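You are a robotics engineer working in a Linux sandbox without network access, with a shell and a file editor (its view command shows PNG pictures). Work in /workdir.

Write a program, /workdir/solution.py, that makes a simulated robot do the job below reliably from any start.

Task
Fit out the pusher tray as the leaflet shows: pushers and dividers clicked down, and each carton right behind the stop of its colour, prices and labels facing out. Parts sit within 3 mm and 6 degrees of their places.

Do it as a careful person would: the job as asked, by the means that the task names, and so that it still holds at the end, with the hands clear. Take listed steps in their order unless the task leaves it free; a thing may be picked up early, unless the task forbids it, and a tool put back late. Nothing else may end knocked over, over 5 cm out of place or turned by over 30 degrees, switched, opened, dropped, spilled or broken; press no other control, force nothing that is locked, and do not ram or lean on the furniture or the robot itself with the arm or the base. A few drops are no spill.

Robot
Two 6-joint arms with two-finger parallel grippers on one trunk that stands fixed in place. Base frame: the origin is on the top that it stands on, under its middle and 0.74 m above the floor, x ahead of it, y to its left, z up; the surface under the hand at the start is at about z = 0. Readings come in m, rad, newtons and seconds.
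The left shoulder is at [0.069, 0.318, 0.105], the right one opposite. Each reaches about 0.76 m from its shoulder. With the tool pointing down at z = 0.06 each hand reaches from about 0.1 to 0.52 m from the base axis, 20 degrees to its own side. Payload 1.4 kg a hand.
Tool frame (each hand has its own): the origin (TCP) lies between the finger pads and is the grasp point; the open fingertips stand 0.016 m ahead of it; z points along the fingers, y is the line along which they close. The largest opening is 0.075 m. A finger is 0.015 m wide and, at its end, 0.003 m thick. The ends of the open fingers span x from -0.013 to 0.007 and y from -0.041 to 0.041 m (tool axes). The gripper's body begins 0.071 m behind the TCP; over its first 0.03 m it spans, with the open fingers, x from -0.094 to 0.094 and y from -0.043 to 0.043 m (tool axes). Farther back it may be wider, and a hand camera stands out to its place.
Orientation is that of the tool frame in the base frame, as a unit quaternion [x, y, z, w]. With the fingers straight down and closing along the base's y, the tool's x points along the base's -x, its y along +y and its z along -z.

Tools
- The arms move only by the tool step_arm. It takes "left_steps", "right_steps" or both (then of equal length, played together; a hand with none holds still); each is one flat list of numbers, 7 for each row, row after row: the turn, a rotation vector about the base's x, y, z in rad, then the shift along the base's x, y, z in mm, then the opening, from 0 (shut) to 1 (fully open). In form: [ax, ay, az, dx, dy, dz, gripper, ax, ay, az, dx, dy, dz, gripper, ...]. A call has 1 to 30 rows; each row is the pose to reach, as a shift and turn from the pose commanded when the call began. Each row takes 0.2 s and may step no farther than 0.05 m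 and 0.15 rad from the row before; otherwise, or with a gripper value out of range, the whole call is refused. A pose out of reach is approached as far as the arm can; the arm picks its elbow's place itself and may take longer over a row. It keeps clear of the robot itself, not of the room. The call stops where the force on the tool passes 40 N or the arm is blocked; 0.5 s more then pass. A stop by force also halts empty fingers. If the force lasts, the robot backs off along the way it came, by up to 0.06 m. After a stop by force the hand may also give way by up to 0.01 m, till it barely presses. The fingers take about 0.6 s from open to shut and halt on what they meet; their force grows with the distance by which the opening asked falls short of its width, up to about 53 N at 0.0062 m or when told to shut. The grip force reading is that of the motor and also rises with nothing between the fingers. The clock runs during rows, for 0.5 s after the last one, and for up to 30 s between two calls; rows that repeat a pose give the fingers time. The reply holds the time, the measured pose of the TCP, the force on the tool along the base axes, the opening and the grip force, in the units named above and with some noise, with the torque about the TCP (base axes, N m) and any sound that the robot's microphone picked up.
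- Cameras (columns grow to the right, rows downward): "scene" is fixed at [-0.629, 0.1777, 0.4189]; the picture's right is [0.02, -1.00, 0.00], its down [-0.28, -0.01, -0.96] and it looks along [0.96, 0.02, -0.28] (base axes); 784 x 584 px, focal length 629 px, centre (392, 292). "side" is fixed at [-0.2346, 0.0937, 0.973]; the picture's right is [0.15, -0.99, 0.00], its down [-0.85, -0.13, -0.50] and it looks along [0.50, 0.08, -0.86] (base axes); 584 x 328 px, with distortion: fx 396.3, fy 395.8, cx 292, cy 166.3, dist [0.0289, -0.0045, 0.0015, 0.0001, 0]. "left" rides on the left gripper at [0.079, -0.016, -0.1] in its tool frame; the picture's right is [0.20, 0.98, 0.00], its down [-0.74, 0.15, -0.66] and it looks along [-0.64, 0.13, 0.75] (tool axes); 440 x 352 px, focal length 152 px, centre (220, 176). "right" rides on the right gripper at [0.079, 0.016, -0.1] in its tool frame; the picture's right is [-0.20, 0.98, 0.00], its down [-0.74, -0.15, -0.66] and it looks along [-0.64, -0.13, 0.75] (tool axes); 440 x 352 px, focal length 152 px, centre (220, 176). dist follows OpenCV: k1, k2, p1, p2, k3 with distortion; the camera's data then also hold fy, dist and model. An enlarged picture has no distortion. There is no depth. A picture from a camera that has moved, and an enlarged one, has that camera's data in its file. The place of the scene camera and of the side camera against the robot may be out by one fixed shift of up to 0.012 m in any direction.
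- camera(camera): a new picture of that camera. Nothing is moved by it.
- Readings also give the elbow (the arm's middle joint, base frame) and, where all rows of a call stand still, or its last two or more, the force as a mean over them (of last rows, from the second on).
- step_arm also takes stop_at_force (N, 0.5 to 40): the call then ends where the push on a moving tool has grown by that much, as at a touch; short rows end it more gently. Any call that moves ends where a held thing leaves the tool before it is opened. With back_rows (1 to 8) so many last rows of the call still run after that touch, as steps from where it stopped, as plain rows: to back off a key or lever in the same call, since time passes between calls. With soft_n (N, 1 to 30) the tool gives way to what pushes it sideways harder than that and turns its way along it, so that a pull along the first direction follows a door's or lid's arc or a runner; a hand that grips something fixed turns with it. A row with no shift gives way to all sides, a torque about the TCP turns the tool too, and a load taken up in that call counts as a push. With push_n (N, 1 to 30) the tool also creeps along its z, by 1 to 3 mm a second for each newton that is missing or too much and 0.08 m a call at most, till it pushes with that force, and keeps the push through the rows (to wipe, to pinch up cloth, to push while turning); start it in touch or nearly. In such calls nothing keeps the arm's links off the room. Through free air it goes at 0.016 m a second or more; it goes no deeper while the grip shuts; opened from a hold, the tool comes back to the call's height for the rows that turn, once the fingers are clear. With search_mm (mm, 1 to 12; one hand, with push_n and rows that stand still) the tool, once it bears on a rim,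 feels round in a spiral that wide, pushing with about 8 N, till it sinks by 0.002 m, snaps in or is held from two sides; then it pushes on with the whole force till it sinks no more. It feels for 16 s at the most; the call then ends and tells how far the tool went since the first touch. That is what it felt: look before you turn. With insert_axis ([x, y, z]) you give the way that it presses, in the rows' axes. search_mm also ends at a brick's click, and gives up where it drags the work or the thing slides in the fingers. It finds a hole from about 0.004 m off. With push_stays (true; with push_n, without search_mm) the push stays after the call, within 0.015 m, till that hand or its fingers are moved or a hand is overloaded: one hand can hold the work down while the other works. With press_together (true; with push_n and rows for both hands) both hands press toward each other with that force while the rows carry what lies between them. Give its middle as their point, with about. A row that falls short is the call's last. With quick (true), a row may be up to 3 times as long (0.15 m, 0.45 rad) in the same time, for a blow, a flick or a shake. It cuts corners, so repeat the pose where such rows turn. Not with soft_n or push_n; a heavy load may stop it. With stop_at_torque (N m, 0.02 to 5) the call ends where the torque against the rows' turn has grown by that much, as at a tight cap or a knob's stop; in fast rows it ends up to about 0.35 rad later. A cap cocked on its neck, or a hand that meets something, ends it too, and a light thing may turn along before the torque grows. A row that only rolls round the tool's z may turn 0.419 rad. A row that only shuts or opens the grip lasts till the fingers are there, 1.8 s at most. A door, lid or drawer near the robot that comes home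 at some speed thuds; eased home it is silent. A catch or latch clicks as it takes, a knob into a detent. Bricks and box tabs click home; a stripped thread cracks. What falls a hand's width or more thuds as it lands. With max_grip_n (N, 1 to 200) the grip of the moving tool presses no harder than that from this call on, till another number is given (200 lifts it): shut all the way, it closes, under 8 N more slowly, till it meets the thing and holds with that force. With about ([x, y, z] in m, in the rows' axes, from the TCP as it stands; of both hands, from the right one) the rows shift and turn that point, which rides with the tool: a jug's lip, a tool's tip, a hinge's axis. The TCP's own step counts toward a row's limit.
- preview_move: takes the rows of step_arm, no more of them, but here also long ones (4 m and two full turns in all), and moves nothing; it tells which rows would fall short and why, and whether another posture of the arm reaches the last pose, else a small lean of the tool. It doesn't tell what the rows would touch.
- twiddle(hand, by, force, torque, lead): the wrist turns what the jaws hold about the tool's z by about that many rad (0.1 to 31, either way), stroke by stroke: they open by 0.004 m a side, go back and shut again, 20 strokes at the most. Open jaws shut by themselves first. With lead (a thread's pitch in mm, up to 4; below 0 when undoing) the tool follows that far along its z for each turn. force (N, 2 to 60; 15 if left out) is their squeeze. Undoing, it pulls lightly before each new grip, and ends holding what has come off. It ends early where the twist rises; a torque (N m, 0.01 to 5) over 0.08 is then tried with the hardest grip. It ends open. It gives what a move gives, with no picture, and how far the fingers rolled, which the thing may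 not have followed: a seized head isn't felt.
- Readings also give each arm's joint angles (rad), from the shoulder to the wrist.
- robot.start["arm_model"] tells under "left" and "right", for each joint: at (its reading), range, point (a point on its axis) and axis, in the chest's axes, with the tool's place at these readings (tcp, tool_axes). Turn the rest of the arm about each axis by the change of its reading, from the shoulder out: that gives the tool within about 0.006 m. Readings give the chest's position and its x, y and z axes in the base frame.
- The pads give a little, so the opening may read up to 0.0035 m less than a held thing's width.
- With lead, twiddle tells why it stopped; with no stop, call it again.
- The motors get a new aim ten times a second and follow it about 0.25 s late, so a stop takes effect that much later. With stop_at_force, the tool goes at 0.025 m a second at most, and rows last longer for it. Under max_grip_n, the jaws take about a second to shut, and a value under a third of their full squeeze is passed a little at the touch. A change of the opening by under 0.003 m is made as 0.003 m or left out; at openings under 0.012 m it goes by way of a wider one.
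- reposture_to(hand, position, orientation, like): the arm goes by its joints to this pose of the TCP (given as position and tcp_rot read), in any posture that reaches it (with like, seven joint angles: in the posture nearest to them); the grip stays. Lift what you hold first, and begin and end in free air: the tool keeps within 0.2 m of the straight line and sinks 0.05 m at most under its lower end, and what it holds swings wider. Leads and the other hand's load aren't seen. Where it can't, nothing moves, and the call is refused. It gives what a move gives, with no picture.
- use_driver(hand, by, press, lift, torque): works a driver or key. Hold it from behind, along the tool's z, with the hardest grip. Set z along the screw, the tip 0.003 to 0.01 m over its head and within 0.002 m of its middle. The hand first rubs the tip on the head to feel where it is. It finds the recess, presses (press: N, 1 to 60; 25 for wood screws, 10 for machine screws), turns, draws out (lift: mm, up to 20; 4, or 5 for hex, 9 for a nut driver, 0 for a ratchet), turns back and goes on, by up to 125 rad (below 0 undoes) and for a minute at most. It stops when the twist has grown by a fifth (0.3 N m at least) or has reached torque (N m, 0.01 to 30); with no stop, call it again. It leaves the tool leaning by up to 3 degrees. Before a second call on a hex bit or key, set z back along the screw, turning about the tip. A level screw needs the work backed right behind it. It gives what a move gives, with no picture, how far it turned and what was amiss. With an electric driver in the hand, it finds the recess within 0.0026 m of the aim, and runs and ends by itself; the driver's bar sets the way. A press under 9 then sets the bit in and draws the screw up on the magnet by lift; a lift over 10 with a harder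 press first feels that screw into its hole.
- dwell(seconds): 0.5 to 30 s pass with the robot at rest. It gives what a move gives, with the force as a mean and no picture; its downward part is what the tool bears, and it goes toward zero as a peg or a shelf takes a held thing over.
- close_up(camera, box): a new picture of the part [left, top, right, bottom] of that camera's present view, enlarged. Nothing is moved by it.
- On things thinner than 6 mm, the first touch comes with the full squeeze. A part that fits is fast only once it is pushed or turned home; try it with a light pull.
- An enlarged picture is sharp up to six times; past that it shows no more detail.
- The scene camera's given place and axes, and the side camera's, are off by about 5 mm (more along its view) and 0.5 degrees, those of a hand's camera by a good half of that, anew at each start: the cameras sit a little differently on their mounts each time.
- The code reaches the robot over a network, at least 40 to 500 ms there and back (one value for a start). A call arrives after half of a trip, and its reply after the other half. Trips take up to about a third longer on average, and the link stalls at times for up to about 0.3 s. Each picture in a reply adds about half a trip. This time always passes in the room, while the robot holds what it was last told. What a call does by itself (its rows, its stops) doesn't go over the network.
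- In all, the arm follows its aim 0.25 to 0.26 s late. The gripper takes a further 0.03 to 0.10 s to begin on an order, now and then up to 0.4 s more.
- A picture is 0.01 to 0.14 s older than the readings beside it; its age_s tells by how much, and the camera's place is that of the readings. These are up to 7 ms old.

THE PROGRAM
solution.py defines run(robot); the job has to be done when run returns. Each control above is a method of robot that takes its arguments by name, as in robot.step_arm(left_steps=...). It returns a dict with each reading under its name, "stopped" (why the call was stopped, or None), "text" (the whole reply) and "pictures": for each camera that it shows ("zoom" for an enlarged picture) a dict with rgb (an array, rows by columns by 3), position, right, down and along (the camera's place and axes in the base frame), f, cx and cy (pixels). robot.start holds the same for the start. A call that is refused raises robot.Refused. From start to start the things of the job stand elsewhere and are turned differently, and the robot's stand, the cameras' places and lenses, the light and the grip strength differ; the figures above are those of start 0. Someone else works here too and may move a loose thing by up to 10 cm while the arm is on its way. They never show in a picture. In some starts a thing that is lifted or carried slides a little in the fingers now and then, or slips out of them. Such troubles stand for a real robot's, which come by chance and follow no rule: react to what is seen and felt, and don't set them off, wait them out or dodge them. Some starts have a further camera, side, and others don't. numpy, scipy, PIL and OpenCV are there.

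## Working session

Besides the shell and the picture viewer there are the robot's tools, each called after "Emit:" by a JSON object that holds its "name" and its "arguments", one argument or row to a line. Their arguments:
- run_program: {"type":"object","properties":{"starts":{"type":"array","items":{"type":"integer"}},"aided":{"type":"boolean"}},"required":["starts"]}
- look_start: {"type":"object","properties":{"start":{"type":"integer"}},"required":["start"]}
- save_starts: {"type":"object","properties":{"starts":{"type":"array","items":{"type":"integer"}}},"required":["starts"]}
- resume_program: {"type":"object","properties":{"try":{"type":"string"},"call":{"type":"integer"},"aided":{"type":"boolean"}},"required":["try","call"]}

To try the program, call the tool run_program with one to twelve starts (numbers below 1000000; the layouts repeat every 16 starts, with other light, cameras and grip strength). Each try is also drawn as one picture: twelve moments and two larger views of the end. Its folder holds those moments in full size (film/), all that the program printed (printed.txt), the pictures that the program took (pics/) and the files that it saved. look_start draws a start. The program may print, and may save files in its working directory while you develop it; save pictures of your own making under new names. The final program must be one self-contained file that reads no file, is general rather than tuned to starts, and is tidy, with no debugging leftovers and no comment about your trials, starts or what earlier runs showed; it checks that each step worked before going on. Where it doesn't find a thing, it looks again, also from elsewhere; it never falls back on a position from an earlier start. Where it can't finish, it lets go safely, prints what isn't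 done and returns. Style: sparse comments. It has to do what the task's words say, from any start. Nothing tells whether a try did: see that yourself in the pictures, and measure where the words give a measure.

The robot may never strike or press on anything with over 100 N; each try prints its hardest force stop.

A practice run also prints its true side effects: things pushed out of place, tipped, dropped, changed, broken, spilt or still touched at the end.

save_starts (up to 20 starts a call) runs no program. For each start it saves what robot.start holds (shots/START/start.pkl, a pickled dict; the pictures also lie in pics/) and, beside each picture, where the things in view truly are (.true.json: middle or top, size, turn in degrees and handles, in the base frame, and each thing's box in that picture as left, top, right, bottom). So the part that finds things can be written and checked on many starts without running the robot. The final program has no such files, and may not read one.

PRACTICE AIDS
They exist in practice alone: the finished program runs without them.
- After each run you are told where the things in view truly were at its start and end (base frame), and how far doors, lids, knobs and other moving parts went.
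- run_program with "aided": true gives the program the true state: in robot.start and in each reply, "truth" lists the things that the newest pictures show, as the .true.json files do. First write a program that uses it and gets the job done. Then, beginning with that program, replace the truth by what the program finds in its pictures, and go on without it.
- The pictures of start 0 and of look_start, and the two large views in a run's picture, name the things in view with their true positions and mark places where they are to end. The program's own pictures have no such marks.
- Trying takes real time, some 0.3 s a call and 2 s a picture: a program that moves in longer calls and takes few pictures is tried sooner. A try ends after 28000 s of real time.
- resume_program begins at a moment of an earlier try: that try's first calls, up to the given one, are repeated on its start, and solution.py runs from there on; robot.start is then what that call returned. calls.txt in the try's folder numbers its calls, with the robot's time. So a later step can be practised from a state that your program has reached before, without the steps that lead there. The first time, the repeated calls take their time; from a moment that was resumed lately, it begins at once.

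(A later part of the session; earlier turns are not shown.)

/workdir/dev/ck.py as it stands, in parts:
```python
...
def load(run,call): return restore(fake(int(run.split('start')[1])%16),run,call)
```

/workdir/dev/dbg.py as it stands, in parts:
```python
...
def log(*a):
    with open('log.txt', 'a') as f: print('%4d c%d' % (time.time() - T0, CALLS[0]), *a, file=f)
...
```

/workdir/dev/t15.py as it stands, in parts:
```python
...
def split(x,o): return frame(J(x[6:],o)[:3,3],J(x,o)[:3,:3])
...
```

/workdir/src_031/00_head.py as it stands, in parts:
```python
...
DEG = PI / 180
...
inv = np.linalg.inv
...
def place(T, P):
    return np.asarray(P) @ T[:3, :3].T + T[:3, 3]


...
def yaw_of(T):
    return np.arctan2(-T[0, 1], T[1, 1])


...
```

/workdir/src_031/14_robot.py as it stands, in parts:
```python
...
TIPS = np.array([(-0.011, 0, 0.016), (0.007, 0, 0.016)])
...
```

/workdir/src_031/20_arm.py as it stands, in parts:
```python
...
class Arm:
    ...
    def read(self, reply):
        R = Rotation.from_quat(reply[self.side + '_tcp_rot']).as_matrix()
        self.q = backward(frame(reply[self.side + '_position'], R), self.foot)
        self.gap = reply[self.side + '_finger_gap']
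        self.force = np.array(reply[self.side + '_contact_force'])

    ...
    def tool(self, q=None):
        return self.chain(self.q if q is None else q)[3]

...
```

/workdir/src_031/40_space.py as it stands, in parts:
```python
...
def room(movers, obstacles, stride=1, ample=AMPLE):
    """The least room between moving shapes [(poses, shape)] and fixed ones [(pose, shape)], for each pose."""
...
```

```bash
cd /workdir; cat > dev/t90.py <<'E'
import sys,re,glob,json
for d in sorted(sum((glob.glob('runs/%s*'%r) for r in sys.argv[1:]),[])):
    try: L=open(d+'/log.txt').read().split('\n')
    except: continue
    print(d); cur=None; last=None; lane=''
    def flush():
        global cur,last
        if cur and last: print('   ',lane,cur,'|',last)
        cur=last=None
    for l in L:
        if 'POISE' in l: flush(); lane=l.split('POISE')[1].split('[')[0][:14]
        if 'seated? pusher' in l:
            flush(); cur=l.split('seated? pusher')[0].split()[-1]+l.split('seated? pusher')[1]
        elif ' bear ' in l and cur: last=l.split('bear')[1]
        elif 'STEP' in l: flush()
    flush()
E
python dev/t90.py 032 028 | cut -c1-200
```

```text
runs/028_start67
     c204 0.63 0.63 218 [ 0.1  1.   1.  -1.  -1.   0.1] |  40.5 [ -4.1  -2.6 -11.4] [ 0.   1.1  0.5 -1.   1.7 -0.1] [ 0.3  2.9 32.7] {'snap'}
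     c287 0.67 0.67 242 [ 1.1 -0.1  2.4 -0.6  0.7 -0.1] |  27.0 [ 0.6  1.5 -5.3] [ 0.   0.5  0.4 -0.6 -0.5  0.1] [ 1.6 -0.6 23.8] {'snap'}
     c383 0.69 0.69 235 [ 1.  -0.3  2.4 -0.7  0.9 -0.1] |  22.5 [ 0.7  0.5 -3.7] [-0.   0.2  0.5 -0.8 -0.3  0.1] [ 0.1  0.4 21. ] {'snap'}
runs/028_start70
     c204 0.72 0.72 240 [ 0.9  0.5  2.5 -1.   0.5  0.1] |  27.0 [-0.8 -0.1 -4.8] [-0.2  0.6  0.2 -0.3 -0.4 -0. ] [-0.7 -0.1 24.1] {'snap'}
     c254 0.67 0.67 235 [ 0.9  0.   2.3 -0.7  0.7  0.1] |  40.5 [-2.4  1.8 -8.8] [-0.2  0.9  0.7 -0.5 -0.8 -0. ] [-3.8  0.6 33.5] set()
     c274 0.70 0.70 238 [ 0.5 -0.4  2.1 -0.6  0.6 -0.1] |  40.5 [ 1.  -1.9 -7.8] [-0.1  0.8  0.6 -1.4  0.3 -0.2] [-0.6  0.  34.5] set()
     c292 0.62 0.62 240 [ 0.4  0.8  2.2 -1.1  0.4 -0.1] |  36.0 [ -3.4   4.1 -10.6] [-0.   0.8  0.8  0.  -1.1  0.2] [-0.8 -1.  31.4] set()
     c310 0.67 0.67 236 [ 0.5  0.4  2.3 -0.7  0.6 -0.1] |  40.5 [-1.1  2.7 -9.5] [-0.1  0.7  1.  -1.1 -1.  -0. ] [-6.8  1.  35.9] {'snap'}
     c386 0.71 0.71 208 [-0.3  1.2  0.8 -0.8 -1.3  0.2] |  22.5 [-1.1 -2.2 -4.2] [ 0.1  0.4  0.1 -0.5  0.9 -0.2] [-0.3  1.  18.8] {'snap'}
runs/028_start71
     c196 0.80 0.80 148 [-0.   0.2  1.4 -0.7 -0.1  0.3] |  31.5 [-3.3 -3.4 -9. ] [ 0.   0.8  0.8  0.  -0.1 -0.1] [ 0.4  0.3 26.9] {'snap'}
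     c262 0.77 0.77 230 [-0.8  0.6  2.5 -1.  -0.1  0.3] |  31.5 [-2.4  0.7 -4.1] [ 0.1  0.5  0.4 -0.1  0.3  0.1] [ 0.3 -0.6 28.1] {'snap'}
     c329 0.76 0.76 226 [-0.5  0.4  2.1 -0.9 -0.2  0. ] |  27.0 [-1.  -0.3 -2.4] [ 0.   0.4  0.   0.   0.3 -0.1] [-1.3  1.6 24.3] {'snap'}
runs/028_start72
     c190 0.71 0.71 210 [-0.1  1.3  1.3 -0.9 -0.9  0.2] |  27.0 [ 1.2 -3.3 -3.7] [ 0.   0.2  0.3 -1.1  0.9 -0.1] [-0.6  1.6 19.5] {'snap'}
     c231 0.70 0.70 241 [ 0.6  0.4  2.2 -0.9  0.2 -0.1] |  27.0 [ 1.5  2.6 -3.8] [-0.1  0.3  0.2 -1.1 -0.6  0.2] [-1.  -1.5 23.7] {'snap'}
     c299 0.66 0.66 244 [ 0.9  0.1  2.4 -0.6  0.8 -0.3] |  40.5 [-2.6  1.3 -5.1] [-0.   0.9  0.5 -0.4 -0.7 -0. ] [-0.9 -1.4 33.1] set()
     c317 0.65 0.65 235 [ 1.  -0.   2.1 -0.7  0.9  0. ] |  40.5 [ 1.5 -0.  -4.4] [-0.   0.7  0.4 -1.1  0.  -0.1] [-1.   0.6 34.1] set()
     c335 0.58 0.58 208 [ 0.6  0.8  2.2 -0.8  0.7  0.1] |  40.5 [-2.4  2.2 -7. ] [ 0.2  0.9  0.6 -0.5 -0.6 -0. ] [ 0.8 -0.5 35. ] set()
     c353 0.58 0.58 239 [ 1.   0.9  2.2 -1.1  1.   0.2] |  31.5 [ 2.1  1.7 -3.8] [-0.   0.2  0.5 -1.3 -0.4 -0.2] [ 0.5  0.4 26.6] {'snap'}
runs/028_start73
     c181 0.70 0.70 241 [ 1.4  0.1  2.7 -0.9  0.3 -0.1] |  31.5 [-0.1  0.9 -5.7] [-0.1  0.4  0.7 -0.9 -0.4  0. ] [-1.3 -1.3 27.7] {'snap'}
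     c250 0.88 0.88 175 [ 0.5 -0.4  1.9 -0.5  0.2 -0. ] |  27.0 [ 2.9  3.1 -5.4] [-0.1  0.4  0.1 -1.  -1.3  0.2] [-2.5 -0.1 23.2] {'snap'}
     c323 0.68 0.68 235 [ 1.   0.3  2.3 -0.7  0.8 -0.3] |  27.0 [-0.   0.8 -4.9] [-0.   0.6  0.2 -0.3 -0.4 -0. ] [ 0.7 -0.2 23.6] {'snap'}
runs/028_start74
     c218 0.70 0.70 240 [ 0.4  0.8  2.4 -0.9  0.1 -0.1] |  31.5 [ 3.   0.3 -4.4] [-0.3  0.4  0.1 -1.1 -1.  -0.1] [-1.4 -0.6 27.6] {'snap'}
     c294 0.72 0.72 235 [ 0.3 -0.1  2.3 -0.8  0.2 -0.3] |  31.5 [-0.6 -2.  -8.1] [ 0.1  0.8  0.7 -0.5  0.4  0. ] [-2.3 -1.6 26.4] {'snap'}
     c405 0.60 0.60 242 [ 1.   0.2  2.2 -0.6  0.9 -0.1] |  40.5 [-2.2  2.3 -5.4] [-0.2  0.8  0.5 -0.2 -0.6 -0. ] [-0.9 -0.3 34.5] set()
runs/028_start76
     c184 0.69 0.69 244 [ 0.3  0.6  2.5 -0.9 -0.1  0. ] |  31.5 [ 3.   0.9 -6.8] [-0.1  0.7  0.1 -1.  -1.  -0. ] [-2.3  1.4 27.1] {'snap'}
     c313 0.69 0.69 239 [ 1.2  0.1  2.4 -0.7  0.6 -0.3] |  31.5 [-0.9  1.2 -6.7] [-0.1  0.7  0.5 -0.5 -0.5 -0.1] [ 0.   0.  26.7] {'snap'}
     c380 0.69 0.69 232 [ 1.4  0.1  2.5 -0.6  0.9 -0.3] |  27.0 [ 0.6  0.6 -6.3] [-0.1  0.5  0.5 -0.9 -0.4  0.1] [-2.8  1.  22.8] {'snap'}
runs/028_start78
     c223 0.87 0.87 164 [ 0.4 -0.4  1.8 -0.4  0.3 -0. ] |  27.0 [ 2.8  3.9 -5.7] [ 0.   0.5  0.  -0.8 -1.4  0.3] [-0.5 -0.6 23.9] {'snap'}
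     c289 0.66 0.66 241 [ 0.7 -0.3  2.4 -0.6  0.6 -0.3] |  27.0 [ 0.3 -0.6 -3.6] [-0.2  0.4  0.1 -0.4 -0.3 -0.1] [-0.4  1.5 22.4] {'snap'}
     c379 0.71 0.71 235 [ 0.5 -0.3  2.2 -0.6  0.4 -0.3] |  27.0 [-1.8  4.3 -8.2] [-0.   0.7  0.5 -0.3 -1.6  0.2] [ 2.   0.5 24.7] {'snap'}
runs/028_start79
     c209 0.68 0.68 220 [-0.1 -0.   2.2 -0.7 -0.4  0.3] |  27.0 [ 1.4 -3.  -3.4] [-0.   0.1  0.3 -1.2  0.6 -0.1] [-0.1  0.7 21. ] {'snap'}
     c250 0.60 0.60 242 [-0.2  0.3  1.7 -0.8 -0.2 -0.2] |  27.0 [ 1.8  2.5 -3.7] [-0.   0.2  0.3 -1.2 -0.6  0.2] [ 0.6 -2.3 20.5] {'snap'}
     c316 0.57 0.57 242 [-0.   0.3  1.2 -0.7  0.2 -0.3] |  22.5 [ 1.7  2.4 -3.2] [-0.1  0.2  0.2 -1.1 -0.6  0.1] [-0.7 -1.8 16.4] {'snap'}
runs/032_start112
     pusher 56.3  c195 0.72 0.72 241 [ 0.1  0.6  2.5 -1.   0.1  0.1] |  27.0 [ 2.3 -0.5 -3.8] [-0.3  0.2  0.2 -1.  -0.7 -0.3] [ 0.   0.4 23.2] {'snap'}
     pusher -7.999 c269 0.88 0.88 165 [ 0.2 -0.3  2.  -0.5  0.2 -0.2] |  27.0 [ 2.   2.2 -4. ] [-0.1  0.2  0.2 -0.8 -1.2  0.2] [ 1.  -0.5 24.7] {'snap'}
     pusher -64.29 c345 0.62 0.62 236 [ 0.9  0.2  2.3 -0.8  0.8 -0.1] |  27.0 [ 0.5  0.3 -2.6] [-0.1  0.2  0.3 -0.5 -0.4 -0.1] [-0.4  0.  23.9] {'snap'}
runs/032_start114
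     pusher -64.29 c218 0.70 0.70 236 [ 0.8  0.4  2.6 -0.8  0.5 -0.1] |  27.0 [ 0.9  0.2 -5.3] [-0.   0.5  0.3 -0.7 -0.2 -0. ] [-0.8  0.1 21.3] {'snap'}
     pusher -7.999 c310 0.63 0.63 237 [ 0.6 -0.2  2.2 -0.7  0.6 -0. ] |  27.0 [ 1.3 -0.5 -5.2] [-0.2  0.6  0.2 -0.8 -0.3 -0.1] [-5.9  1.1 21.7] {'snap'}
     pusher 56.3  c385 0.65 0.65 240 [ 1.3  0.8  2.5 -1.2  0.7 -0.1] |  31.5 [ 0.3  0.5 -5.1] [-0.2  0.5  0.4 -0.8 -0.5 -0.2] [-0.2 -0.4 26. ] {'snap'}
runs/032_start115
     pusher 56.3  c274 0.76 0.76 166 [ 0.1 -0.6  1.7 -0.8  0.4 -0.1] |  31.5 [ -2.9  -4.1 -11. ] [ 0.   1.3  0.3  0.5  0.2 -0. ] [-0.1 -0.9 26.4] {'snap'}
     pusher -64.29 c466 0.74 0.74 241 [ 0.9  0.4  2.4 -0.7  0.5  0.1] |  22.5 [ 0.1  0.4 -6.2] [-0.2  0.8  0.2 -0.4 -0.5 -0. ] [ 2.1  1.  18.6] {'snap'}
     pusher -7.999 c563 0.70 0.70 237 [ 0.6 -0.   2.2 -0.6  0.7 -0.2] |  40.5 [ -1.7   5.  -10.2] [-0.2  1.1  0.7 -0.3 -1.7 -0.1] [-6.6  2.  32.8] set()
     pusher -7.999 c581 0.72 0.72 234 [ 0.8 -0.4  2.  -0.8  0.7  0.1] |  40.5 [ 4.1 -4.  -8.6] [-0.1  1.   0.3 -1.9  0.2 -0.4] [-0.8  1.4 33.9] set()
     pusher -7.999 c599 0.62 0.62 242 [ 0.4  0.5  2.  -1.   0.5 -0.1] |  36.0 [ -2.5   5.6 -12.2] [-0.1  0.8  1.  -0.2 -1.8  0.1] [ 1.5 -0.8 30.5] set()
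     pusher -7.999 c617 0.69 0.69 236 [ 0.7  0.2  2.2 -0.7  0.7 -0.2] |  40.5 [ -1.9   4.  -10.1] [-0.3  1.   0.7 -0.4 -1.6 -0.1] [-5.5  1.3 34.2] set()
     pusher -7.999 c675 0.70 0.70 234 [ 1.   0.3  2.2 -0.6  0.9 -0.3] |  40.5 [-1.5  2.3 -8.9] [-0.3  0.9  0.6 -0.5 -1.1 -0. ] [-2.7 -0.1 34.5] set()
     pusher -7.999 c695 0.72 0.72 234 [ 0.8 -0.2  2.1 -0.7  0.7 -0.1] |  40.5 [ 1.2 -1.6 -7.9] [-0.   1.   0.3 -1.1  0.2 -0.3] [-0.6  0.4 36.4] set()
     pusher -7.999 c713 0.60 0.60 241 [ 0.3  0.6  2.  -1.   0.4  0. ] |  36.0 [ -2.9   3.8 -11. ] [-0.1  0.9  0.8  0.  -1.   0.2] [ 3.8 -1.6 32.5] set()
     pusher -7.999 c731 0.69 0.69 230 [ 0.7  0.3  2.2 -0.6  0.8 -0.1] |  40.5 [ -1.7   7.1 -11.4] [-0.1  1.   1.  -0.5 -2.3 -0. ] [-6.6  2.4 33.3] set()
     pusher -7.999 c803 0.70 0.70 239 [ 0.8  0.1  2.2 -0.6  0.7 -0.2] |  40.5 [-1.   2.8 -9.6] [-0.3  1.1  0.5 -0.5 -1.4 -0.1] [-4.2 -0.1 34.8] set()
     pusher -7.999 c821 0.72 0.72 235 [ 0.7 -0.3  2.1 -0.7  0.8 -0. ] |  36.0 [ 2.5 -2.9 -6. ] [-0.1  0.6  0.3 -1.4  0.2 -0.3] [-0.7  0.8 33. ] set()
     pusher -7.999 c838 0.59 0.59 241 [ 0.1  0.5  2.1 -1.   0.4  0. ] |  36.0 [ -3.4   3.5 -10.8] [-0.2  0.9  0.6  0.2 -1.2  0.1] [ 1.  -0.7 31.7] set()
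     pusher -7.999 c857 0.69 0.69 234 [ 0.5  0.3  2.2 -0.6  0.6 -0. ] |  40.5 [-1.3  3.3 -8.9] [-0.1  0.9  0.6 -0.4 -1.   0. ] [-5.   0.  34.9] set()
     pusher -7.999 c915 0.70 0.70 236 [ 0.9  0.2  2.2 -0.6  0.8 -0.2] |  40.5 [ -1.1   3.4 -10.6] [-0.2  1.1  0.7 -0.6 -1.4 -0.1] [-4.   1.9 32.2] set()
     pusher -7.999 c933 0.72 0.72 235 [ 0.7 -0.5  2.1 -0.5  0.6 -0.1] |  40.5 [ 2.4 -2.8 -8.5] [-0.1  0.8  0.5 -1.7  0.2 -0.4] [ 0.   0.1 34.3] set()
     pusher -7.999 c951 0.60 0.60 244 [ 0.4  0.2  2.1 -0.9  0.5  0.1] |  36.0 [ -3.    4.5 -11.2] [-0.   1.   0.6  0.3 -1.1  0. ] [ 0.  -0.8 31.4] set()
     pusher -7.999 c969 0.69 0.69 234 [ 0.6 -0.2  2.2 -0.5  0.7 -0.2] |  40.5 [ -1.9   6.  -11.2] [-0.1  1.   1.  -0.5 -1.9 -0.1] [-6.1  1.8 33.1] set()
     pusher -7.999 c1038 0.71 0.71 236 [ 0.8 -0.1  2.2 -0.6  0.7 -0.2] |  40.5 [ -1.7   4.2 -10.2] [-0.2  1.1  0.6 -0.3 -1.5 -0.1] [-3.7  1.3 34. ] set()
     pusher -7.999 c1058 0.73 0.73 241 [ 0.6 -0.4  2.1 -0.6  0.7 -0.2] |  40.5 [ 4.7 -3.8 -9.4] [-0.1  0.9  0.5 -2.4  0.2 -0.3] [-0.2  0.2 34.6] set()
     pusher -7.999 c1076 0.60 0.60 244 [ 0.3  0.5  1.9 -1.1  0.5  0.1] |  40.5 [ -0.9   8.8 -14.4] [ 0.1  1.1  0.7  0.1 -2.6  0.2] [ 1.5 -1.2 34.2] set()
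     pusher -7.999 c1095 0.69 0.69 234 [ 0.8 -0.5  2.2 -0.4  0.8 -0.1] |  40.5 [ -1.6   5.  -10.4] [-0.1  0.9  1.  -0.6 -1.6  0.1] [-4.2  0.8 34.3] set()
runs/032_start116
     pusher 56.3  c321 0.85 0.85 172 [ 0.2 -0.3  2.  -0.5  0.3  0. ] |  31.5 [ 2.5  3.4 -7.2] [-0.1  0.6  0.2 -1.  -1.7  0.2] [ 1.4 -0.3 26.4] {'snap'}
     pusher -7.999 c400 0.62 0.62 238 [ 0.9 -0.   2.3 -0.6  0.7 -0.2] |  27.0 [ 0.1  0.  -5.9] [-0.1  0.6  0.4 -0.7 -0.3  0. ] [ 2.2 -0.1 22.8] {'snap'}
runs/032_start117
     pusher -64.29 c237 0.69 0.69 241 [ 0.1  1.   2.4 -1.1  0.1 -0.2] |  27.0 [ 1.9  1.9 -3.9] [-0.2  0.3  0.3 -1.2 -0.7  0. ] [-0.9  0.  21.1] {'snap'}
     pusher -7.999 c294 0.70 0.70 205 [-0.7  0.7  1.4 -0.9 -1.5  0. ] |  27.0 [ 1.2 -3.6 -3.4] [ 0.   0.1  0.2 -1.2  0.9 -0.2] [ 0.1  2.  19.8] {'snap'}
     pusher 56.3  c346 0.70 0.70 206 [-0.4  0.7  1.5 -0.8 -1.2  0.2] |  22.5 [ 0.9 -2.2 -3.6] [ 0.1  0.1  0.4 -1.2  0.5 -0.1] [-0.5  1.1 16.9] {'snap'}
runs/032_start121
     pusher 56.3  c182 0.87 0.87 170 [ 0.4 -0.2  1.9 -0.3  0.5  0.1] |  27.0 [ 1.9  1.9 -4.5] [-0.2  0.3  0.1 -0.7 -1.2  0.1] [-1.  -1.  23.2] {'snap'}
     pusher -7.999 c321 0.87 0.87 173 [ 0.5 -0.1  1.9 -0.4  0.3  0. ] |  27.0 [ 2.3  3.  -5.5] [-0.1  0.2  0.3 -1.1 -1.4  0.2] [ 0.3  0.5 24.1] {'snap'}
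     pusher -64.29 c424 0.65 0.65 234 [ 1.  -0.2  2.1 -0.7  0.7 -0.2] |  27.0 [ 0.5 -0.2 -5.9] [-0.2  0.7  0.3 -0.6 -0.4 -0.1] [ 1.  -0.6 22.3] {'snap'}
runs/032_start123
     pusher 56.3  c322 0.67 0.67 247 [ 0.5  0.3  2.6 -0.9  0.  -0. ] |  22.5 [ 2.9  0.8 -4.8] [-0.1  0.4  0.2 -1.1 -0.8  0. ] [-2.8 -0.4 17.2] {'snap'}
     pusher -7.999 c393 0.85 0.85 177 [ 0.2 -0.1  2.1 -0.5  0.2 -0. ] |  31.5 [ 1.1  2.5 -6.2] [-0.2  0.3  0.5 -1.1 -1.3  0.2] [-0.8 -0.5 27.8] {'snap'}
     pusher -64.29 c598 0.84 0.84 171 [ 0.2 -0.2  2.  -0.5  0.  -0.2] |  27.0 [ 2.1  2.7 -5.5] [-0.1  0.3  0.3 -1.1 -1.1  0.1] [ 1.  -1.  24.2] {'snap'}
runs/032_start124
     pusher -64.29 c359 0.74 0.74 240 [ 0.8  0.3  2.4 -0.8  0.4 -0.1] |  27.0 [ 0.1  0.3 -5.8] [-0.1  0.7  0.2 -0.5 -0.4  0.1] [-0.3  0.7 23.7] {'snap'}
runs/032_start125
     pusher -64.29 c180 0.71 0.71 237 [ 0.5  0.6  2.2 -1.   0.4  0.1] |  27.0 [ 2.6  1.6 -4.9] [-0.3  0.5  0.3 -1.4 -0.4  0. ] [-1.1 -3.6 18.8] {'snap'}
     pusher -7.999 c225 0.69 0.69 238 [ 0.9  0.1  2.3 -0.7  0.5 -0.1] |  31.5 [-0.4  1.1 -3.6] [-0.2  0.3  0.6 -0.8 -0.6 -0. ] [-0.1 -1.  24.9] {'snap'}
     pusher 56.3  c296 0.72 0.72 214 [-0.6  0.9  1.  -0.9 -1.2 -0.1] |  31.5 [ 2.  -2.7 -5.1] [ 0.1  0.3  0.5 -1.7  0.5 -0.1] [-1.8  2.5 25.1] {'snap'}
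runs/032_start129
     pusher -64.29 c195 0.71 0.71 241 [ 0.3  0.9  2.2 -1.1  0.3 -0.2] |  27.0 [ 1.6  3.4 -4.1] [ 0.1  0.4  0.1 -1.1 -0.7  0.2] [-1.3 -1.8 19.7] {'snap'}
     pusher -7.999 c247 0.68 0.68 241 [ 0.9  0.2  2.3 -0.7  0.8 -0.2] |  36.0 [-2.9  1.6 -6.3] [-0.1  0.7  0.9 -0.8 -0.8 -0. ] [-2.  -1.7 28. ] {'snap'}
     pusher 56.3  c344 0.64 0.64 215 [-0.4  0.4  1.2 -0.8 -1.1  0.2] |  27.0 [ 1.7 -2.9 -4.4] [ 0.   0.3  0.4 -1.4  0.6 -0.1] [-2.   1.6 19.9] {'snap'}
```

```bash
cd /workdir; cat dev/t85.py; cat dev/rep.py; cat src/40_space.py; cat src/14_robot.py; cat dev/b.sh dev/r0.py
```

```text
exec(open('/workdir/dev/rep.py').read())
import types
rng=np.random.default_rng(0)
def log(*a): print(*a)
def send(s,path,opening=None,squeeze=None):
    s.aim=np.array(path[-1]); s.q=s.aim+rng.normal(size=6)*.0008
    if opening is not None: s.opening=opening; s.gap=opening or WANT[0]
Arm.send=send; WANT=[0]
class F0:
    def __init__(s,T): s.T=T
Fitting.look=lambda s:0; Fitting.shots=lambda s:[]; Hands.look_at=lambda s,a,t:None; Hands.check_grip=lambda s,t,x:0; Hands.check_seat=lambda *a:None
Hands.confirm=lambda s,t,x:F0(t.T)
def shut(s,arm,g,t): arm.gap=g.width; print('   tips',lowest(fingers(arm.tool(),g.opening))*1e3, arm.tool()[2,1]/DEG)
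Hands.shut=shut
job=load(sys.argv[1],int(sys.argv[2]))
Sighting=lambda *a:None
seats=next(filter(None, map(job.free, STAGES)), [])
t,g=job.choose(seats); plan=Planner(job,t,g).search(); print(t.name,plan[0],show(plan[1]))
arm,grasp,X,how=plan[1][0]; job.pick(t,arm,grasp,plan[2])
if isinstance(how,Seat): Fitting(job,t,how,X).run()
exec(open('/workdir/dev/ck.py').read())
import json
from PIL import Image
def picmap(run):
    d=f'/workdir/runs/{run}'
    calls=[int(l.split()[0]) for l in open(d+'/calls.txt') if l.split()[-1] in('camera','close_up')]
    files=sorted((f for f in os.listdir(d+'/pics') if f.endswith('png')),key=lambda f:int(f.split('_')[0]))
    files=files[len(files)-len(calls):]
    return {c:d+'/pics/'+f for c,f in zip(calls,files)}
def picdata(f):
    j=json.load(open(f[:-3]+'json')); j['rgb']=np.array(Image.open(f).convert('RGB')); return j
def shots_of(job,run,a,b,gap=None):
    M=picmap(run); rec=np.loadtxt(f'/workdir/runs/{run}/rec.txt'); out=[]
    for c,f in M.items():
        if a<=c<=b:
            if 'zoom' in f:
                if out: out[-1].pictures.append(Picture(picdata(f),out[-1].wide.table))
            else:
                for arm in job.arms:
                    r=rec[(rec[:,0]<c)&(rec[:,1]==(arm.side=='left'))]
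                    if len(r): arm.q=r[-1,8:14]
                    if gap: arm.gap=gap
                arm=job.arms['right' in f]; s=Shot(arm,job.other(arm),picdata(f)); s.call=c; out.append(s)
    return out
# ---------------------------------------------------------------- keeping clear

AMPLE = 0.03


def room(movers, obstacles, stride=1, ample=AMPLE):
    """The least room between moving shapes [(poses, shape)] and fixed ones [(pose, shape)], for each pose."""
    least = np.full(len(movers[0][0]), ample)
    if not obstacles:
        return least
    if len(least) > 400:
        return np.concatenate([room([(poses[k:k + 400], shape) for poses, shape in movers], obstacles, stride, ample)
                               for k in range(0, len(least), 400)])
    middles = np.array([place(T, shape.middle) for T, shape in obstacles])
    radii = np.array([shape.radius for _, shape in obstacles])
    for poses, shape in movers:
        P = carried(poses, shape.middle[None])[:, 0]
        near = cdist(middles, P) < radii[:, None] + shape.radius + ample
        for k in np.flatnonzero(near.any(1)):
            back, other = inv(obstacles[k][0]), obstacles[k][1]
            i = np.flatnonzero(near[k])
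            i = i[other.distance(place(back, P[i])) < shape.radius + least[i]]
            if len(i):
                M = (back @ poses[i])[:, :3].swapaxes(0, 1).astype(np.float32)
                X = M[..., :3] @ shape.points[::stride].T + M[..., 3:]
                d = (np.abs(X - other.middle[:, None, None]) - other.half[:, None, None]).max(0)
                close = d < least[i, None]
                d[close] = other.distance(X[:, close].T)
                least[i] = np.minimum(least[i], d.min(1))
    return least


def lowest(movers):
    return np.min([carried(poses, shape.corners)[..., 2].min(-1) for poses, shape in movers], axis=0)


class Space:
    """What one arm has to keep clear of; its load is (pose in the tool's frame, shape)."""

    def __init__(self, arm, obstacles, load=None, floor=0.0):
        self.arm, self.obstacles, self.load, self.floor = arm, obstacles, load, floor

    def hand(self, body):
        return body[:4] + ([(body[2][0] @ self.load[0], self.load[1])] if self.load else [])

    def height(self, Q):
        return lowest(self.hand(self.arm.body(Q, self.arm.gap)))

    def clearance(self, Q, gap, grazing=False):
        """The room in each posture; grazing lets the fingers and the load touch the table."""
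        body = self.arm.body(Q, gap)
        hand, links = self.hand(body), body[4:]
        back = inv(links[0][0])
        own = np.minimum(room(hand, [(frame(self.arm.foot), ARM_FOOT)]),
                         room([(back @ T, shape) for T, shape in hand], [(np.eye(4), LINKS[0])]))
        return np.min([room(hand, self.obstacles), room(links, self.obstacles) - 5 * MM, own - 7 * MM,
                       lowest(hand[2:4] if grazing else hand) - self.floor], axis=0)


class Route:
    """A search for a free way between two postures. Near them it may be as tight as they are themselves."""

    WEIGHTS = np.array([1.5, 1, 1, 0.8, 0.7, 0.4])

    def __init__(self, space, start, goal, gap):
        self.space, self.gap, self.ends = space, gap, np.array([start, goal])
        self.least = space.clearance(self.ends, gap)
        self.rng = np.random.default_rng(1)

    def line(self, a, b):
        return np.linspace(a, b, int(np.abs(a - b) @ self.WEIGHTS / 0.06) + 4)

    def clear(self, Q, margin):
        ease = self.least[:, None] - 2 * MM + 0.03 * np.abs(Q - self.ends[:, None]).sum(2)
        return self.space.clearance(Q, self.gap) >= np.minimum(margin, ease.min(0))

    def passable(self, a, b, margin):
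        Q = self.line(a, b)
        return all(self.clear(Q[k::4], margin).all() for k in (2, 0, 1, 3))

    def direct(self):
        """Waypoints that stay near the straight way, or None."""
        nodes, passes = self.ends, {}
        for margin, count in ((0.022, 0), (0.022, 40), (0.018, 80), (0.012, 120), (np.clip(self.least.min() - MM, 0.004, 0.008), 0)):
            t = self.rng.uniform(-0.4, 1.4, (4 * count, 1)).clip(0, 1)
            Q = nodes[0] + t * (nodes[1] - nodes[0]) + self.rng.normal(size=(len(t), 6)) * self.rng.uniform(0.03, 0.5, t.shape)
            Q[:, 1] -= self.rng.uniform(0, 0.6, len(Q))
            Q = Q[slack(Q) > 0.05][:count]
            if len(Q):
                nodes = np.vstack([nodes, Q[self.space.clearance(Q, self.gap) > margin]])
            cost = cdist(nodes * self.WEIGHTS, nodes * self.WEIGHTS) + 0.2
            for _ in range(60):
                path = shortest(cost, 0, 1)
                if not path:
                    break
                for i, j in zip(path, path[1:]):
                    if (i, j, margin) not in passes:
                        passes[i, j, margin] = passes[j, i, margin] = self.passable(nodes[i], nodes[j], margin)
                    if not passes[i, j, margin]:
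                        cost[i, j] = cost[j, i] = 0
                        break
                else:
                    return list(nodes[path[1:]])
        return None

    def grow(self, tree, target, margin):
        """Extends the nearest of a tree's paths toward a posture, as far as the way is free."""
        path = min(tree, key=lambda path: np.abs(path[-1] - target) @ self.WEIGHTS)
        Q = self.line(path[-1], target)
        n = next((k for k in range(1, len(Q), 6) if not self.clear(Q[k:k + 6], margin).all()), len(Q))
        if n > 1:
            tree.append(path + [Q[n - 1]])
        return tree[-1] if n > 1 else path

    def roundabout(self, margin=0.014):
        """Waypoints found by growing a tree from each end until they meet, or None."""
        trees, targets = [[[q]] for q in self.ends], self.rng.uniform(LOW, HIGH, (4000, 6))
        for k, target in enumerate(targets[(slack(targets) > 0.05) & (forward(targets)[3][:, 2, 3] < 0.4)]):
            one = self.grow(trees[k % 2], target, margin)
            two = self.grow(trees[1 - k % 2], one[-1], margin)
            if np.allclose(one[-1], two[-1]):
                path = (one + two[-2::-1])[::-1 if k % 2 else 1]
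                for i in range(len(path)):
                    ahead = [j for j in range(i + 2, len(path)) if self.passable(path[i], path[j], margin)]
                    del path[i + 1:max(ahead, default=0)]
                return path[1:]
        return None


def shortest(cost, start, goal):
    before = dijkstra(cost, indices=start, return_predecessors=True)[1]
    path = [goal]
    while before[path[0]] >= 0:
        path.insert(0, before[path[0]])
    return path if path[0] == start else None


def finger_shape(s):
    def slab(z0, x0, y0, z1, x1, y1):
        return Solid([(x, s * y, z) for z, xs, ys in ((z0, x0, y0), (z1, x1, y1)) for x in (xs, 7) for y in (0, ys)])
    return Shape([slab(16, -11, 3, -10, -30, 6), slab(-10, -30, 6, -52, -80, 23), slab(-48, -100, 24, -72, -100, 24)], 0.007)


def fingers(T, gap):
    return [(shifted(T, T[..., :3, 1] * np.expand_dims(s * gap / 2, -1)), FINGERS[s]) for s in (-1, 1)]


FINGERS = {s: finger_shape(s) for s in (-1, 1)}
TIPS = np.array([(-0.011, 0, 0.016), (0.007, 0, 0.016)])
PALM = Shape([box(-92, 14, -44, 44, -100, -60), box(-78, -10, -34, 34, -170, -100)], 0.016)
CAMERA = Shape([box(-16, 22, -19, 19, -24, 12), box(-95, -16, -20, 20, -34, -6)], 0.012)
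LINKS = [Shape([box(-33, 33, -38, 38, -35, 200), box(-36, 36, -50, 50, 200, 300)], 0.03),
         Shape([box(-95, 35, -50, 50, -35, 55), box(-92, -28, -36, 36, 55, 278)], 0.03),
         Shape([box(-92, 35, -38, 38, -32, 108)], 0.025)]
ARM_FOOT = Shape([prism(48, 0, 70), box(-42, 42, -104, 104, 0, 6)])
MAST = [(np.eye(4), Shape([prism(56, 0, 42), prism(46, 42, 90)])),
        (shift(z=0.09) @ turn(y=-0.37), Shape([prism(32, 0, 950)]))]


#!/bin/bash
# usage: b.sh "python settings"
cd /workdir; (cat src/*.py dev/dbg.py; echo "RESUME = None"; echo "$1"; cat dev/r0.py) > solution.py; python3 -c "import ast;ast.parse(open('solution.py').read())" && python3 dev/names.py solution.py; wc -l solution.py
def run(robot):
    robot = Counted(robot)
    job = restore(robot, *RESUME) if RESUME else Job(robot)
    try:
        job.work()
        job.finish()
    except Halt: print('halted')
    import resource; log('END', resource.getrusage(resource.RUSAGE_SELF).ru_maxrss // 1024, 'MB', '%.0f s cpu' % time.process_time())
```

```bash
cd /workdir; cat dev/ck.py; cat > dev/t91.py <<'E'
exec(open('/workdir/dev/rep.py').read())
run=sys.argv[1]; job=load(run,int(sys.argv[2])); rec=np.loadtxt(f'/workdir/runs/{run}/rec.txt')
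print('tray',job.tray.T[:3,3]*1e3, yaw_of(job.tray.T)/DEG)
for c in map(int,sys.argv[3:]):
    r=rec[rec[:,0]==c][0]; arm=job.arms[1-int(r[1])]; q=r[8:14]
    T=arm.tool(q); L=inv(job.tray.T)@T
    print(c,arm.side,'q',q/DEG,'aim-q',(r[2:8]-q)/DEG,'tips',place(L,TIPS)*1e3,'z',L[:3,2]*10,'x',L[:3,0]*10,'F',r[14:17],'M',r[17:20]*10)
    body=arm.body(q[None],0.0)
    for t in job.things:
        if t.T is None: continue
        d=[room([b],[(t.T,t.shape)])[0] for b in body]
        if min(d)<0.029: print('     ',t.name,(inv(job.tray.T)@t.T)[:3,3]*1e3,np.array(d)*1e3)
E
python dev/t91.py 032_start115 558 565 566 570 573 584 591 602 608 623 630; python dev/t91.py 032_start115 461 469 472
```

```text
exec(open('/workdir/dev/env.py').read())
_l=log; exec(open('/workdir/dev/dbg.py').read()); log=_l; log_reply=lambda *a:None
def load(run,call): return restore(fake(int(run.split('start')[1])%16),run,call)
tray [387.3 102.6   0. ] -131.83841081902705
565 left q [-24.8  32.2  82.5  66.5  90.  -44.5] aim-q [ 0.2  0.1  0.7 -0.1  0.3  0.2] tips [[-18.1  -3.9  23.3]
 [ -2.5 -12.8  23.2]] z [ -0.1   0.  -10. ] x [ 8.7 -5.  -0.1] F [-2.  -0.3 -0.2] M [ 0.  -0.7  0.2]
      tray [-0.  0.  0.] [10.9 10.9 30.  30.  30.  30.  30. ]
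      pusher [-8.   0.  12.3] [ 0.9  0.9 16.8 30.  30.  30.  30. ]
      pusher [56.3  0.  12.3] [28.  30.  16.8 30.  30.  30.  30. ]
      pusher [-64.3   0.   12.3] [-0.1  5.6 17.3 30.  30.  30.  30. ]
566 left q [-24.8  32.4  82.3  66.6  89.6 -44.5] aim-q [-0.   2.   1.6 -1.8 -1.1 -0. ] tips [[-19.3  -3.7  22.7]
 [ -3.7 -12.7  22.5]] z [ -0.1  -0.  -10. ] x [ 8.7 -5.  -0.1] F [-0.8 -0.1  3.4] M [-0.2 -1.6 -0.1]
      tray [-0.  0.  0.] [10.2 10.2 30.  30.  30.  30.  30. ]
      pusher [-8.   0.  12.3] [ 0.2  0.2 15.8 30.  30.  30.  30. ]
      pusher [56.3  0.  12.3] [28.4 30.  15.8 30.  30.  30.  30. ]
      pusher [-64.3   0.   12.3] [ 0.2  5.2 16.5 30.  30.  30.  30. ]
570 left q [-24.8  32.5  82.9  66.1  88.4 -44.4] aim-q [ 0.   6.5  3.8 -4.8 -2.7 -0.1] tips [[-22.3  -6.2  19.1]
 [ -6.7 -15.1  18.7]] z [ -0.3  -0.1 -10. ] x [ 8.7 -5.  -0.2] F [-3.7  1.1 21.6] M [ -1.3 -10.9   1.5]
      tray [-0.  0.  0.] [ 6.4  6.4 30.  30.  30.  30.  30. ]
      pusher [-8.   0.  12.3] [-3.6 -3.6 12.  30.  30.  30.  30. ]
      pusher [56.3  0.  12.3] [29.7 30.  15.4 30.  30.  30.  30. ]
      pusher [-64.3   0.   12.3] [-1.5  6.1 12.7 30.  30.  30.  30. ]
573 left q [-25.   33.3  83.2  66.2  88.2 -44.6] aim-q [ 0.2  9.2  5.5 -7.5 -4.6  0.1] tips [[-21.   -9.1  13.2]
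 [ -5.4 -18.   13. ]] z [ -0.3  -0.3 -10. ] x [ 8.7 -5.  -0.1] F [-6.6  2.  32.8] M [ -3.6 -14.4   2.9]
      tray [-0.  0.  0.] [ 0.7  0.7 30.  30.  30.  30.  30. ]
      pusher [-8.   0.  12.3] [-4.2 -3.9  5.5 30.  30.  30.  30. ]
      pusher [56.3  0.  12.3] [30.  30.  16.8 30.  30.  30.  30. ]
      pusher [-64.3   0.   12.3] [-1.6  5.   6.2 30.  30.  30.  30. ]
584 left q [-27.8  30.9  86.5  73.6  79.7 -48.1] aim-q [ 0.1  1.9  1.  -2.7  0.1 -0.5] tips [[-16.7 -56.1  20.8]
 [ -1.1 -65.1  20.5]] z [-1.4 -2.1 -9.7] x [ 8.6 -5.  -0.2] F [-2.4  2.2  2.7] M [-0.3  0.4  0. ]
      tray [-0.  0.  0.] [ 8.2  8.2 30.  30.  30.  30.  30. ]
      pusher [-8.   0.  12.3] [-1.8 -1.8 12.7 30.  30.  30.  30. ]
      pusher [-64.3   0.   12.3] [13.8 22.4  2.7 30.  30.  30.  30. ]
591 left q [-27.9  31.8  86.8  73.1  79.9 -48.3] aim-q [  0.1   7.7   4.5 -16.8   0.5  -2.3] tips [[-15.5 -56.1  14.5]
 [  0.1 -65.1  14.4]] z [-1.3 -2.1 -9.7] x [ 8.7 -5.  -0.1] F [-0.8  1.4 33.9] M [0.6 0.8 0.3]
      tray [-0.  0.  0.] [ 2.1  2.1 30.  30.  30.  30.  30. ]
      pusher [-8.   0.  12.3] [-3.7 -2.2 10.2 30.  30.  30.  30. ]
      pusher [-64.3   0.   12.3] [12.  19.  -1.8 30.  30.  30.  30. ]
602 left q [-23.2  38.9  68.5  63.6 100.2 -43.8] aim-q [ 0.   2.8  1.4  0.7 -1.9  0.6] tips [[-21.3  73.1  43.6]
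 [ -5.6  64.2  43.3]] z [ 1.1  2.2 -9.7] x [ 8.7 -5.  -0.2] F [ 0.6 -0.4  5.4] M [-0.5 -0.1  0. ]
      tray [-0.  0.  0.] [21.3 21.3 30.  30.  30.  30.  30. ]
      pusher [-8.   0.  12.3] [-3.  -3.  24.1 30.  30.  30.  30. ]
      pusher [-64.3   0.   12.3] [16.5 10.6 24.1 30.  30.  30.  30. ]
608 left q [-23.3  39.6  69.3  63.6  99.7 -43.7] aim-q [  0.1  10.3   5.7   2.5 -11.    2.3] tips [[-20.7  68.8  33.8]
 [ -5.1  59.8  33.7]] z [ 1.1  2.  -9.7] x [ 8.7 -5.  -0.1] F [ 1.5 -0.8 30.5] M [-1.3 -0.5  0.3]
      tray [-0.  0.  0.] [11.8 11.8 30.  30.  30.  30.  30. ]
      pusher [-8.   0.  12.3] [-6.7 -6.4 19.8 30.  30.  30.  30. ]
      pusher [-64.3   0.   12.3] [13.   6.  15.9 30.  30.  30.  30. ]
623 left q [-24.8  31.9  83.3  65.7  90.1 -44.2] aim-q [ 0.1  2.2  1.3 -1.5 -1.   0.1] tips [[-17.3  -4.3  21.8]
 [ -1.8 -13.3  21.6]] z [ -0.1   0.1 -10. ] x [ 8.6 -5.  -0.1] F [0.4 0.7 5.5] M [-0.3 -3.3  0.3]
      tray [-0.  0.  0.] [ 9.3  9.3 30.  30.  30.  30.  30. ]
      pusher [-8.   0.  12.3] [-0.7 -0.7 15.5 30.  30.  30.  30. ]
      pusher [56.3  0.  12.3] [28.9 30.  15.3 30.  30.  30.  30. ]
      pusher [-64.3   0.   12.3] [-0.5  4.3 15.9 30.  30.  30.  30. ]
630 left q [-25.   32.8  83.9  65.5  89.  -44.2] aim-q [ 0.3  9.2  5.5 -7.  -5.3  0.2] tips [[-18.2  -8.5  13.2]
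 [ -2.7 -17.6  13.1]] z [ -0.2  -0.2 -10. ] x [ 8.6 -5.1 -0.1] F [-5.5  1.3 34.2] M [ -3.6 -16.6   2.9]
      tray [-0.  0.  0.] [ 0.8  0.8 30.  30.  30.  30.  30. ]
      pusher [-8.   0.  12.3] [-4.1 -3.9  6.  30.  30.  30.  30. ]
      pusher [56.3  0.  12.3] [30.  30.  17.5 30.  30.  30.  30. ]
      pusher [-64.3   0.   12.3] [-1.4  3.2  6.4 30.  30.  30.  30. ]
tray [385.4 103.8   0. ] -131.49213643615514
469 left q [-17.7  36.8  75.8  68.8  89.4 -37.4] aim-q [ 0.1  1.8  1.3 -1.5 -0.9  0.1] tips [[-75.5  -2.6  20.5]
 [-59.9 -11.6  20.3]] z [ -0.1  -0.  -10. ] x [ 8.6 -5.  -0.1] F [-0.7  1.4  4.3] M [-0.7  0.5  0.1]
      tray [ 0. -0.  0.] [ 8.  8. 30. 30. 30. 30. 30.]
      pusher [-64.3  -0.   12.3] [-2.  -2.  13.8 30.  30.  30.  30. ]
      divider [-149.2   80.4    0. ] [28.7 25.8 30.  30.  30.  30.  30. ]
472 left q [-17.8  37.   75.9  68.6  89.2 -37.4] aim-q [ 0.2  5.2  3.3 -3.9 -2.5  0. ] tips [[-75.4  -2.8  18.9]
 [-59.8 -11.8  18.7]] z [ -0.2  -0.1 -10. ] x [ 8.6 -5.  -0.1] F [ 2.1  1.  18.6] M [-0.7  0.6 -0.6]
      tray [ 0. -0.  0.] [ 6.4  6.4 30.  30.  30.  30.  30. ]
      pusher [-64.3  -0.   12.3] [-3.6 -3.6 12.  30.  30.  30.  30. ]
      divider [-149.2   80.4    0. ] [27.8 24.3 30.  30.  30.  30.  30. ]
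```

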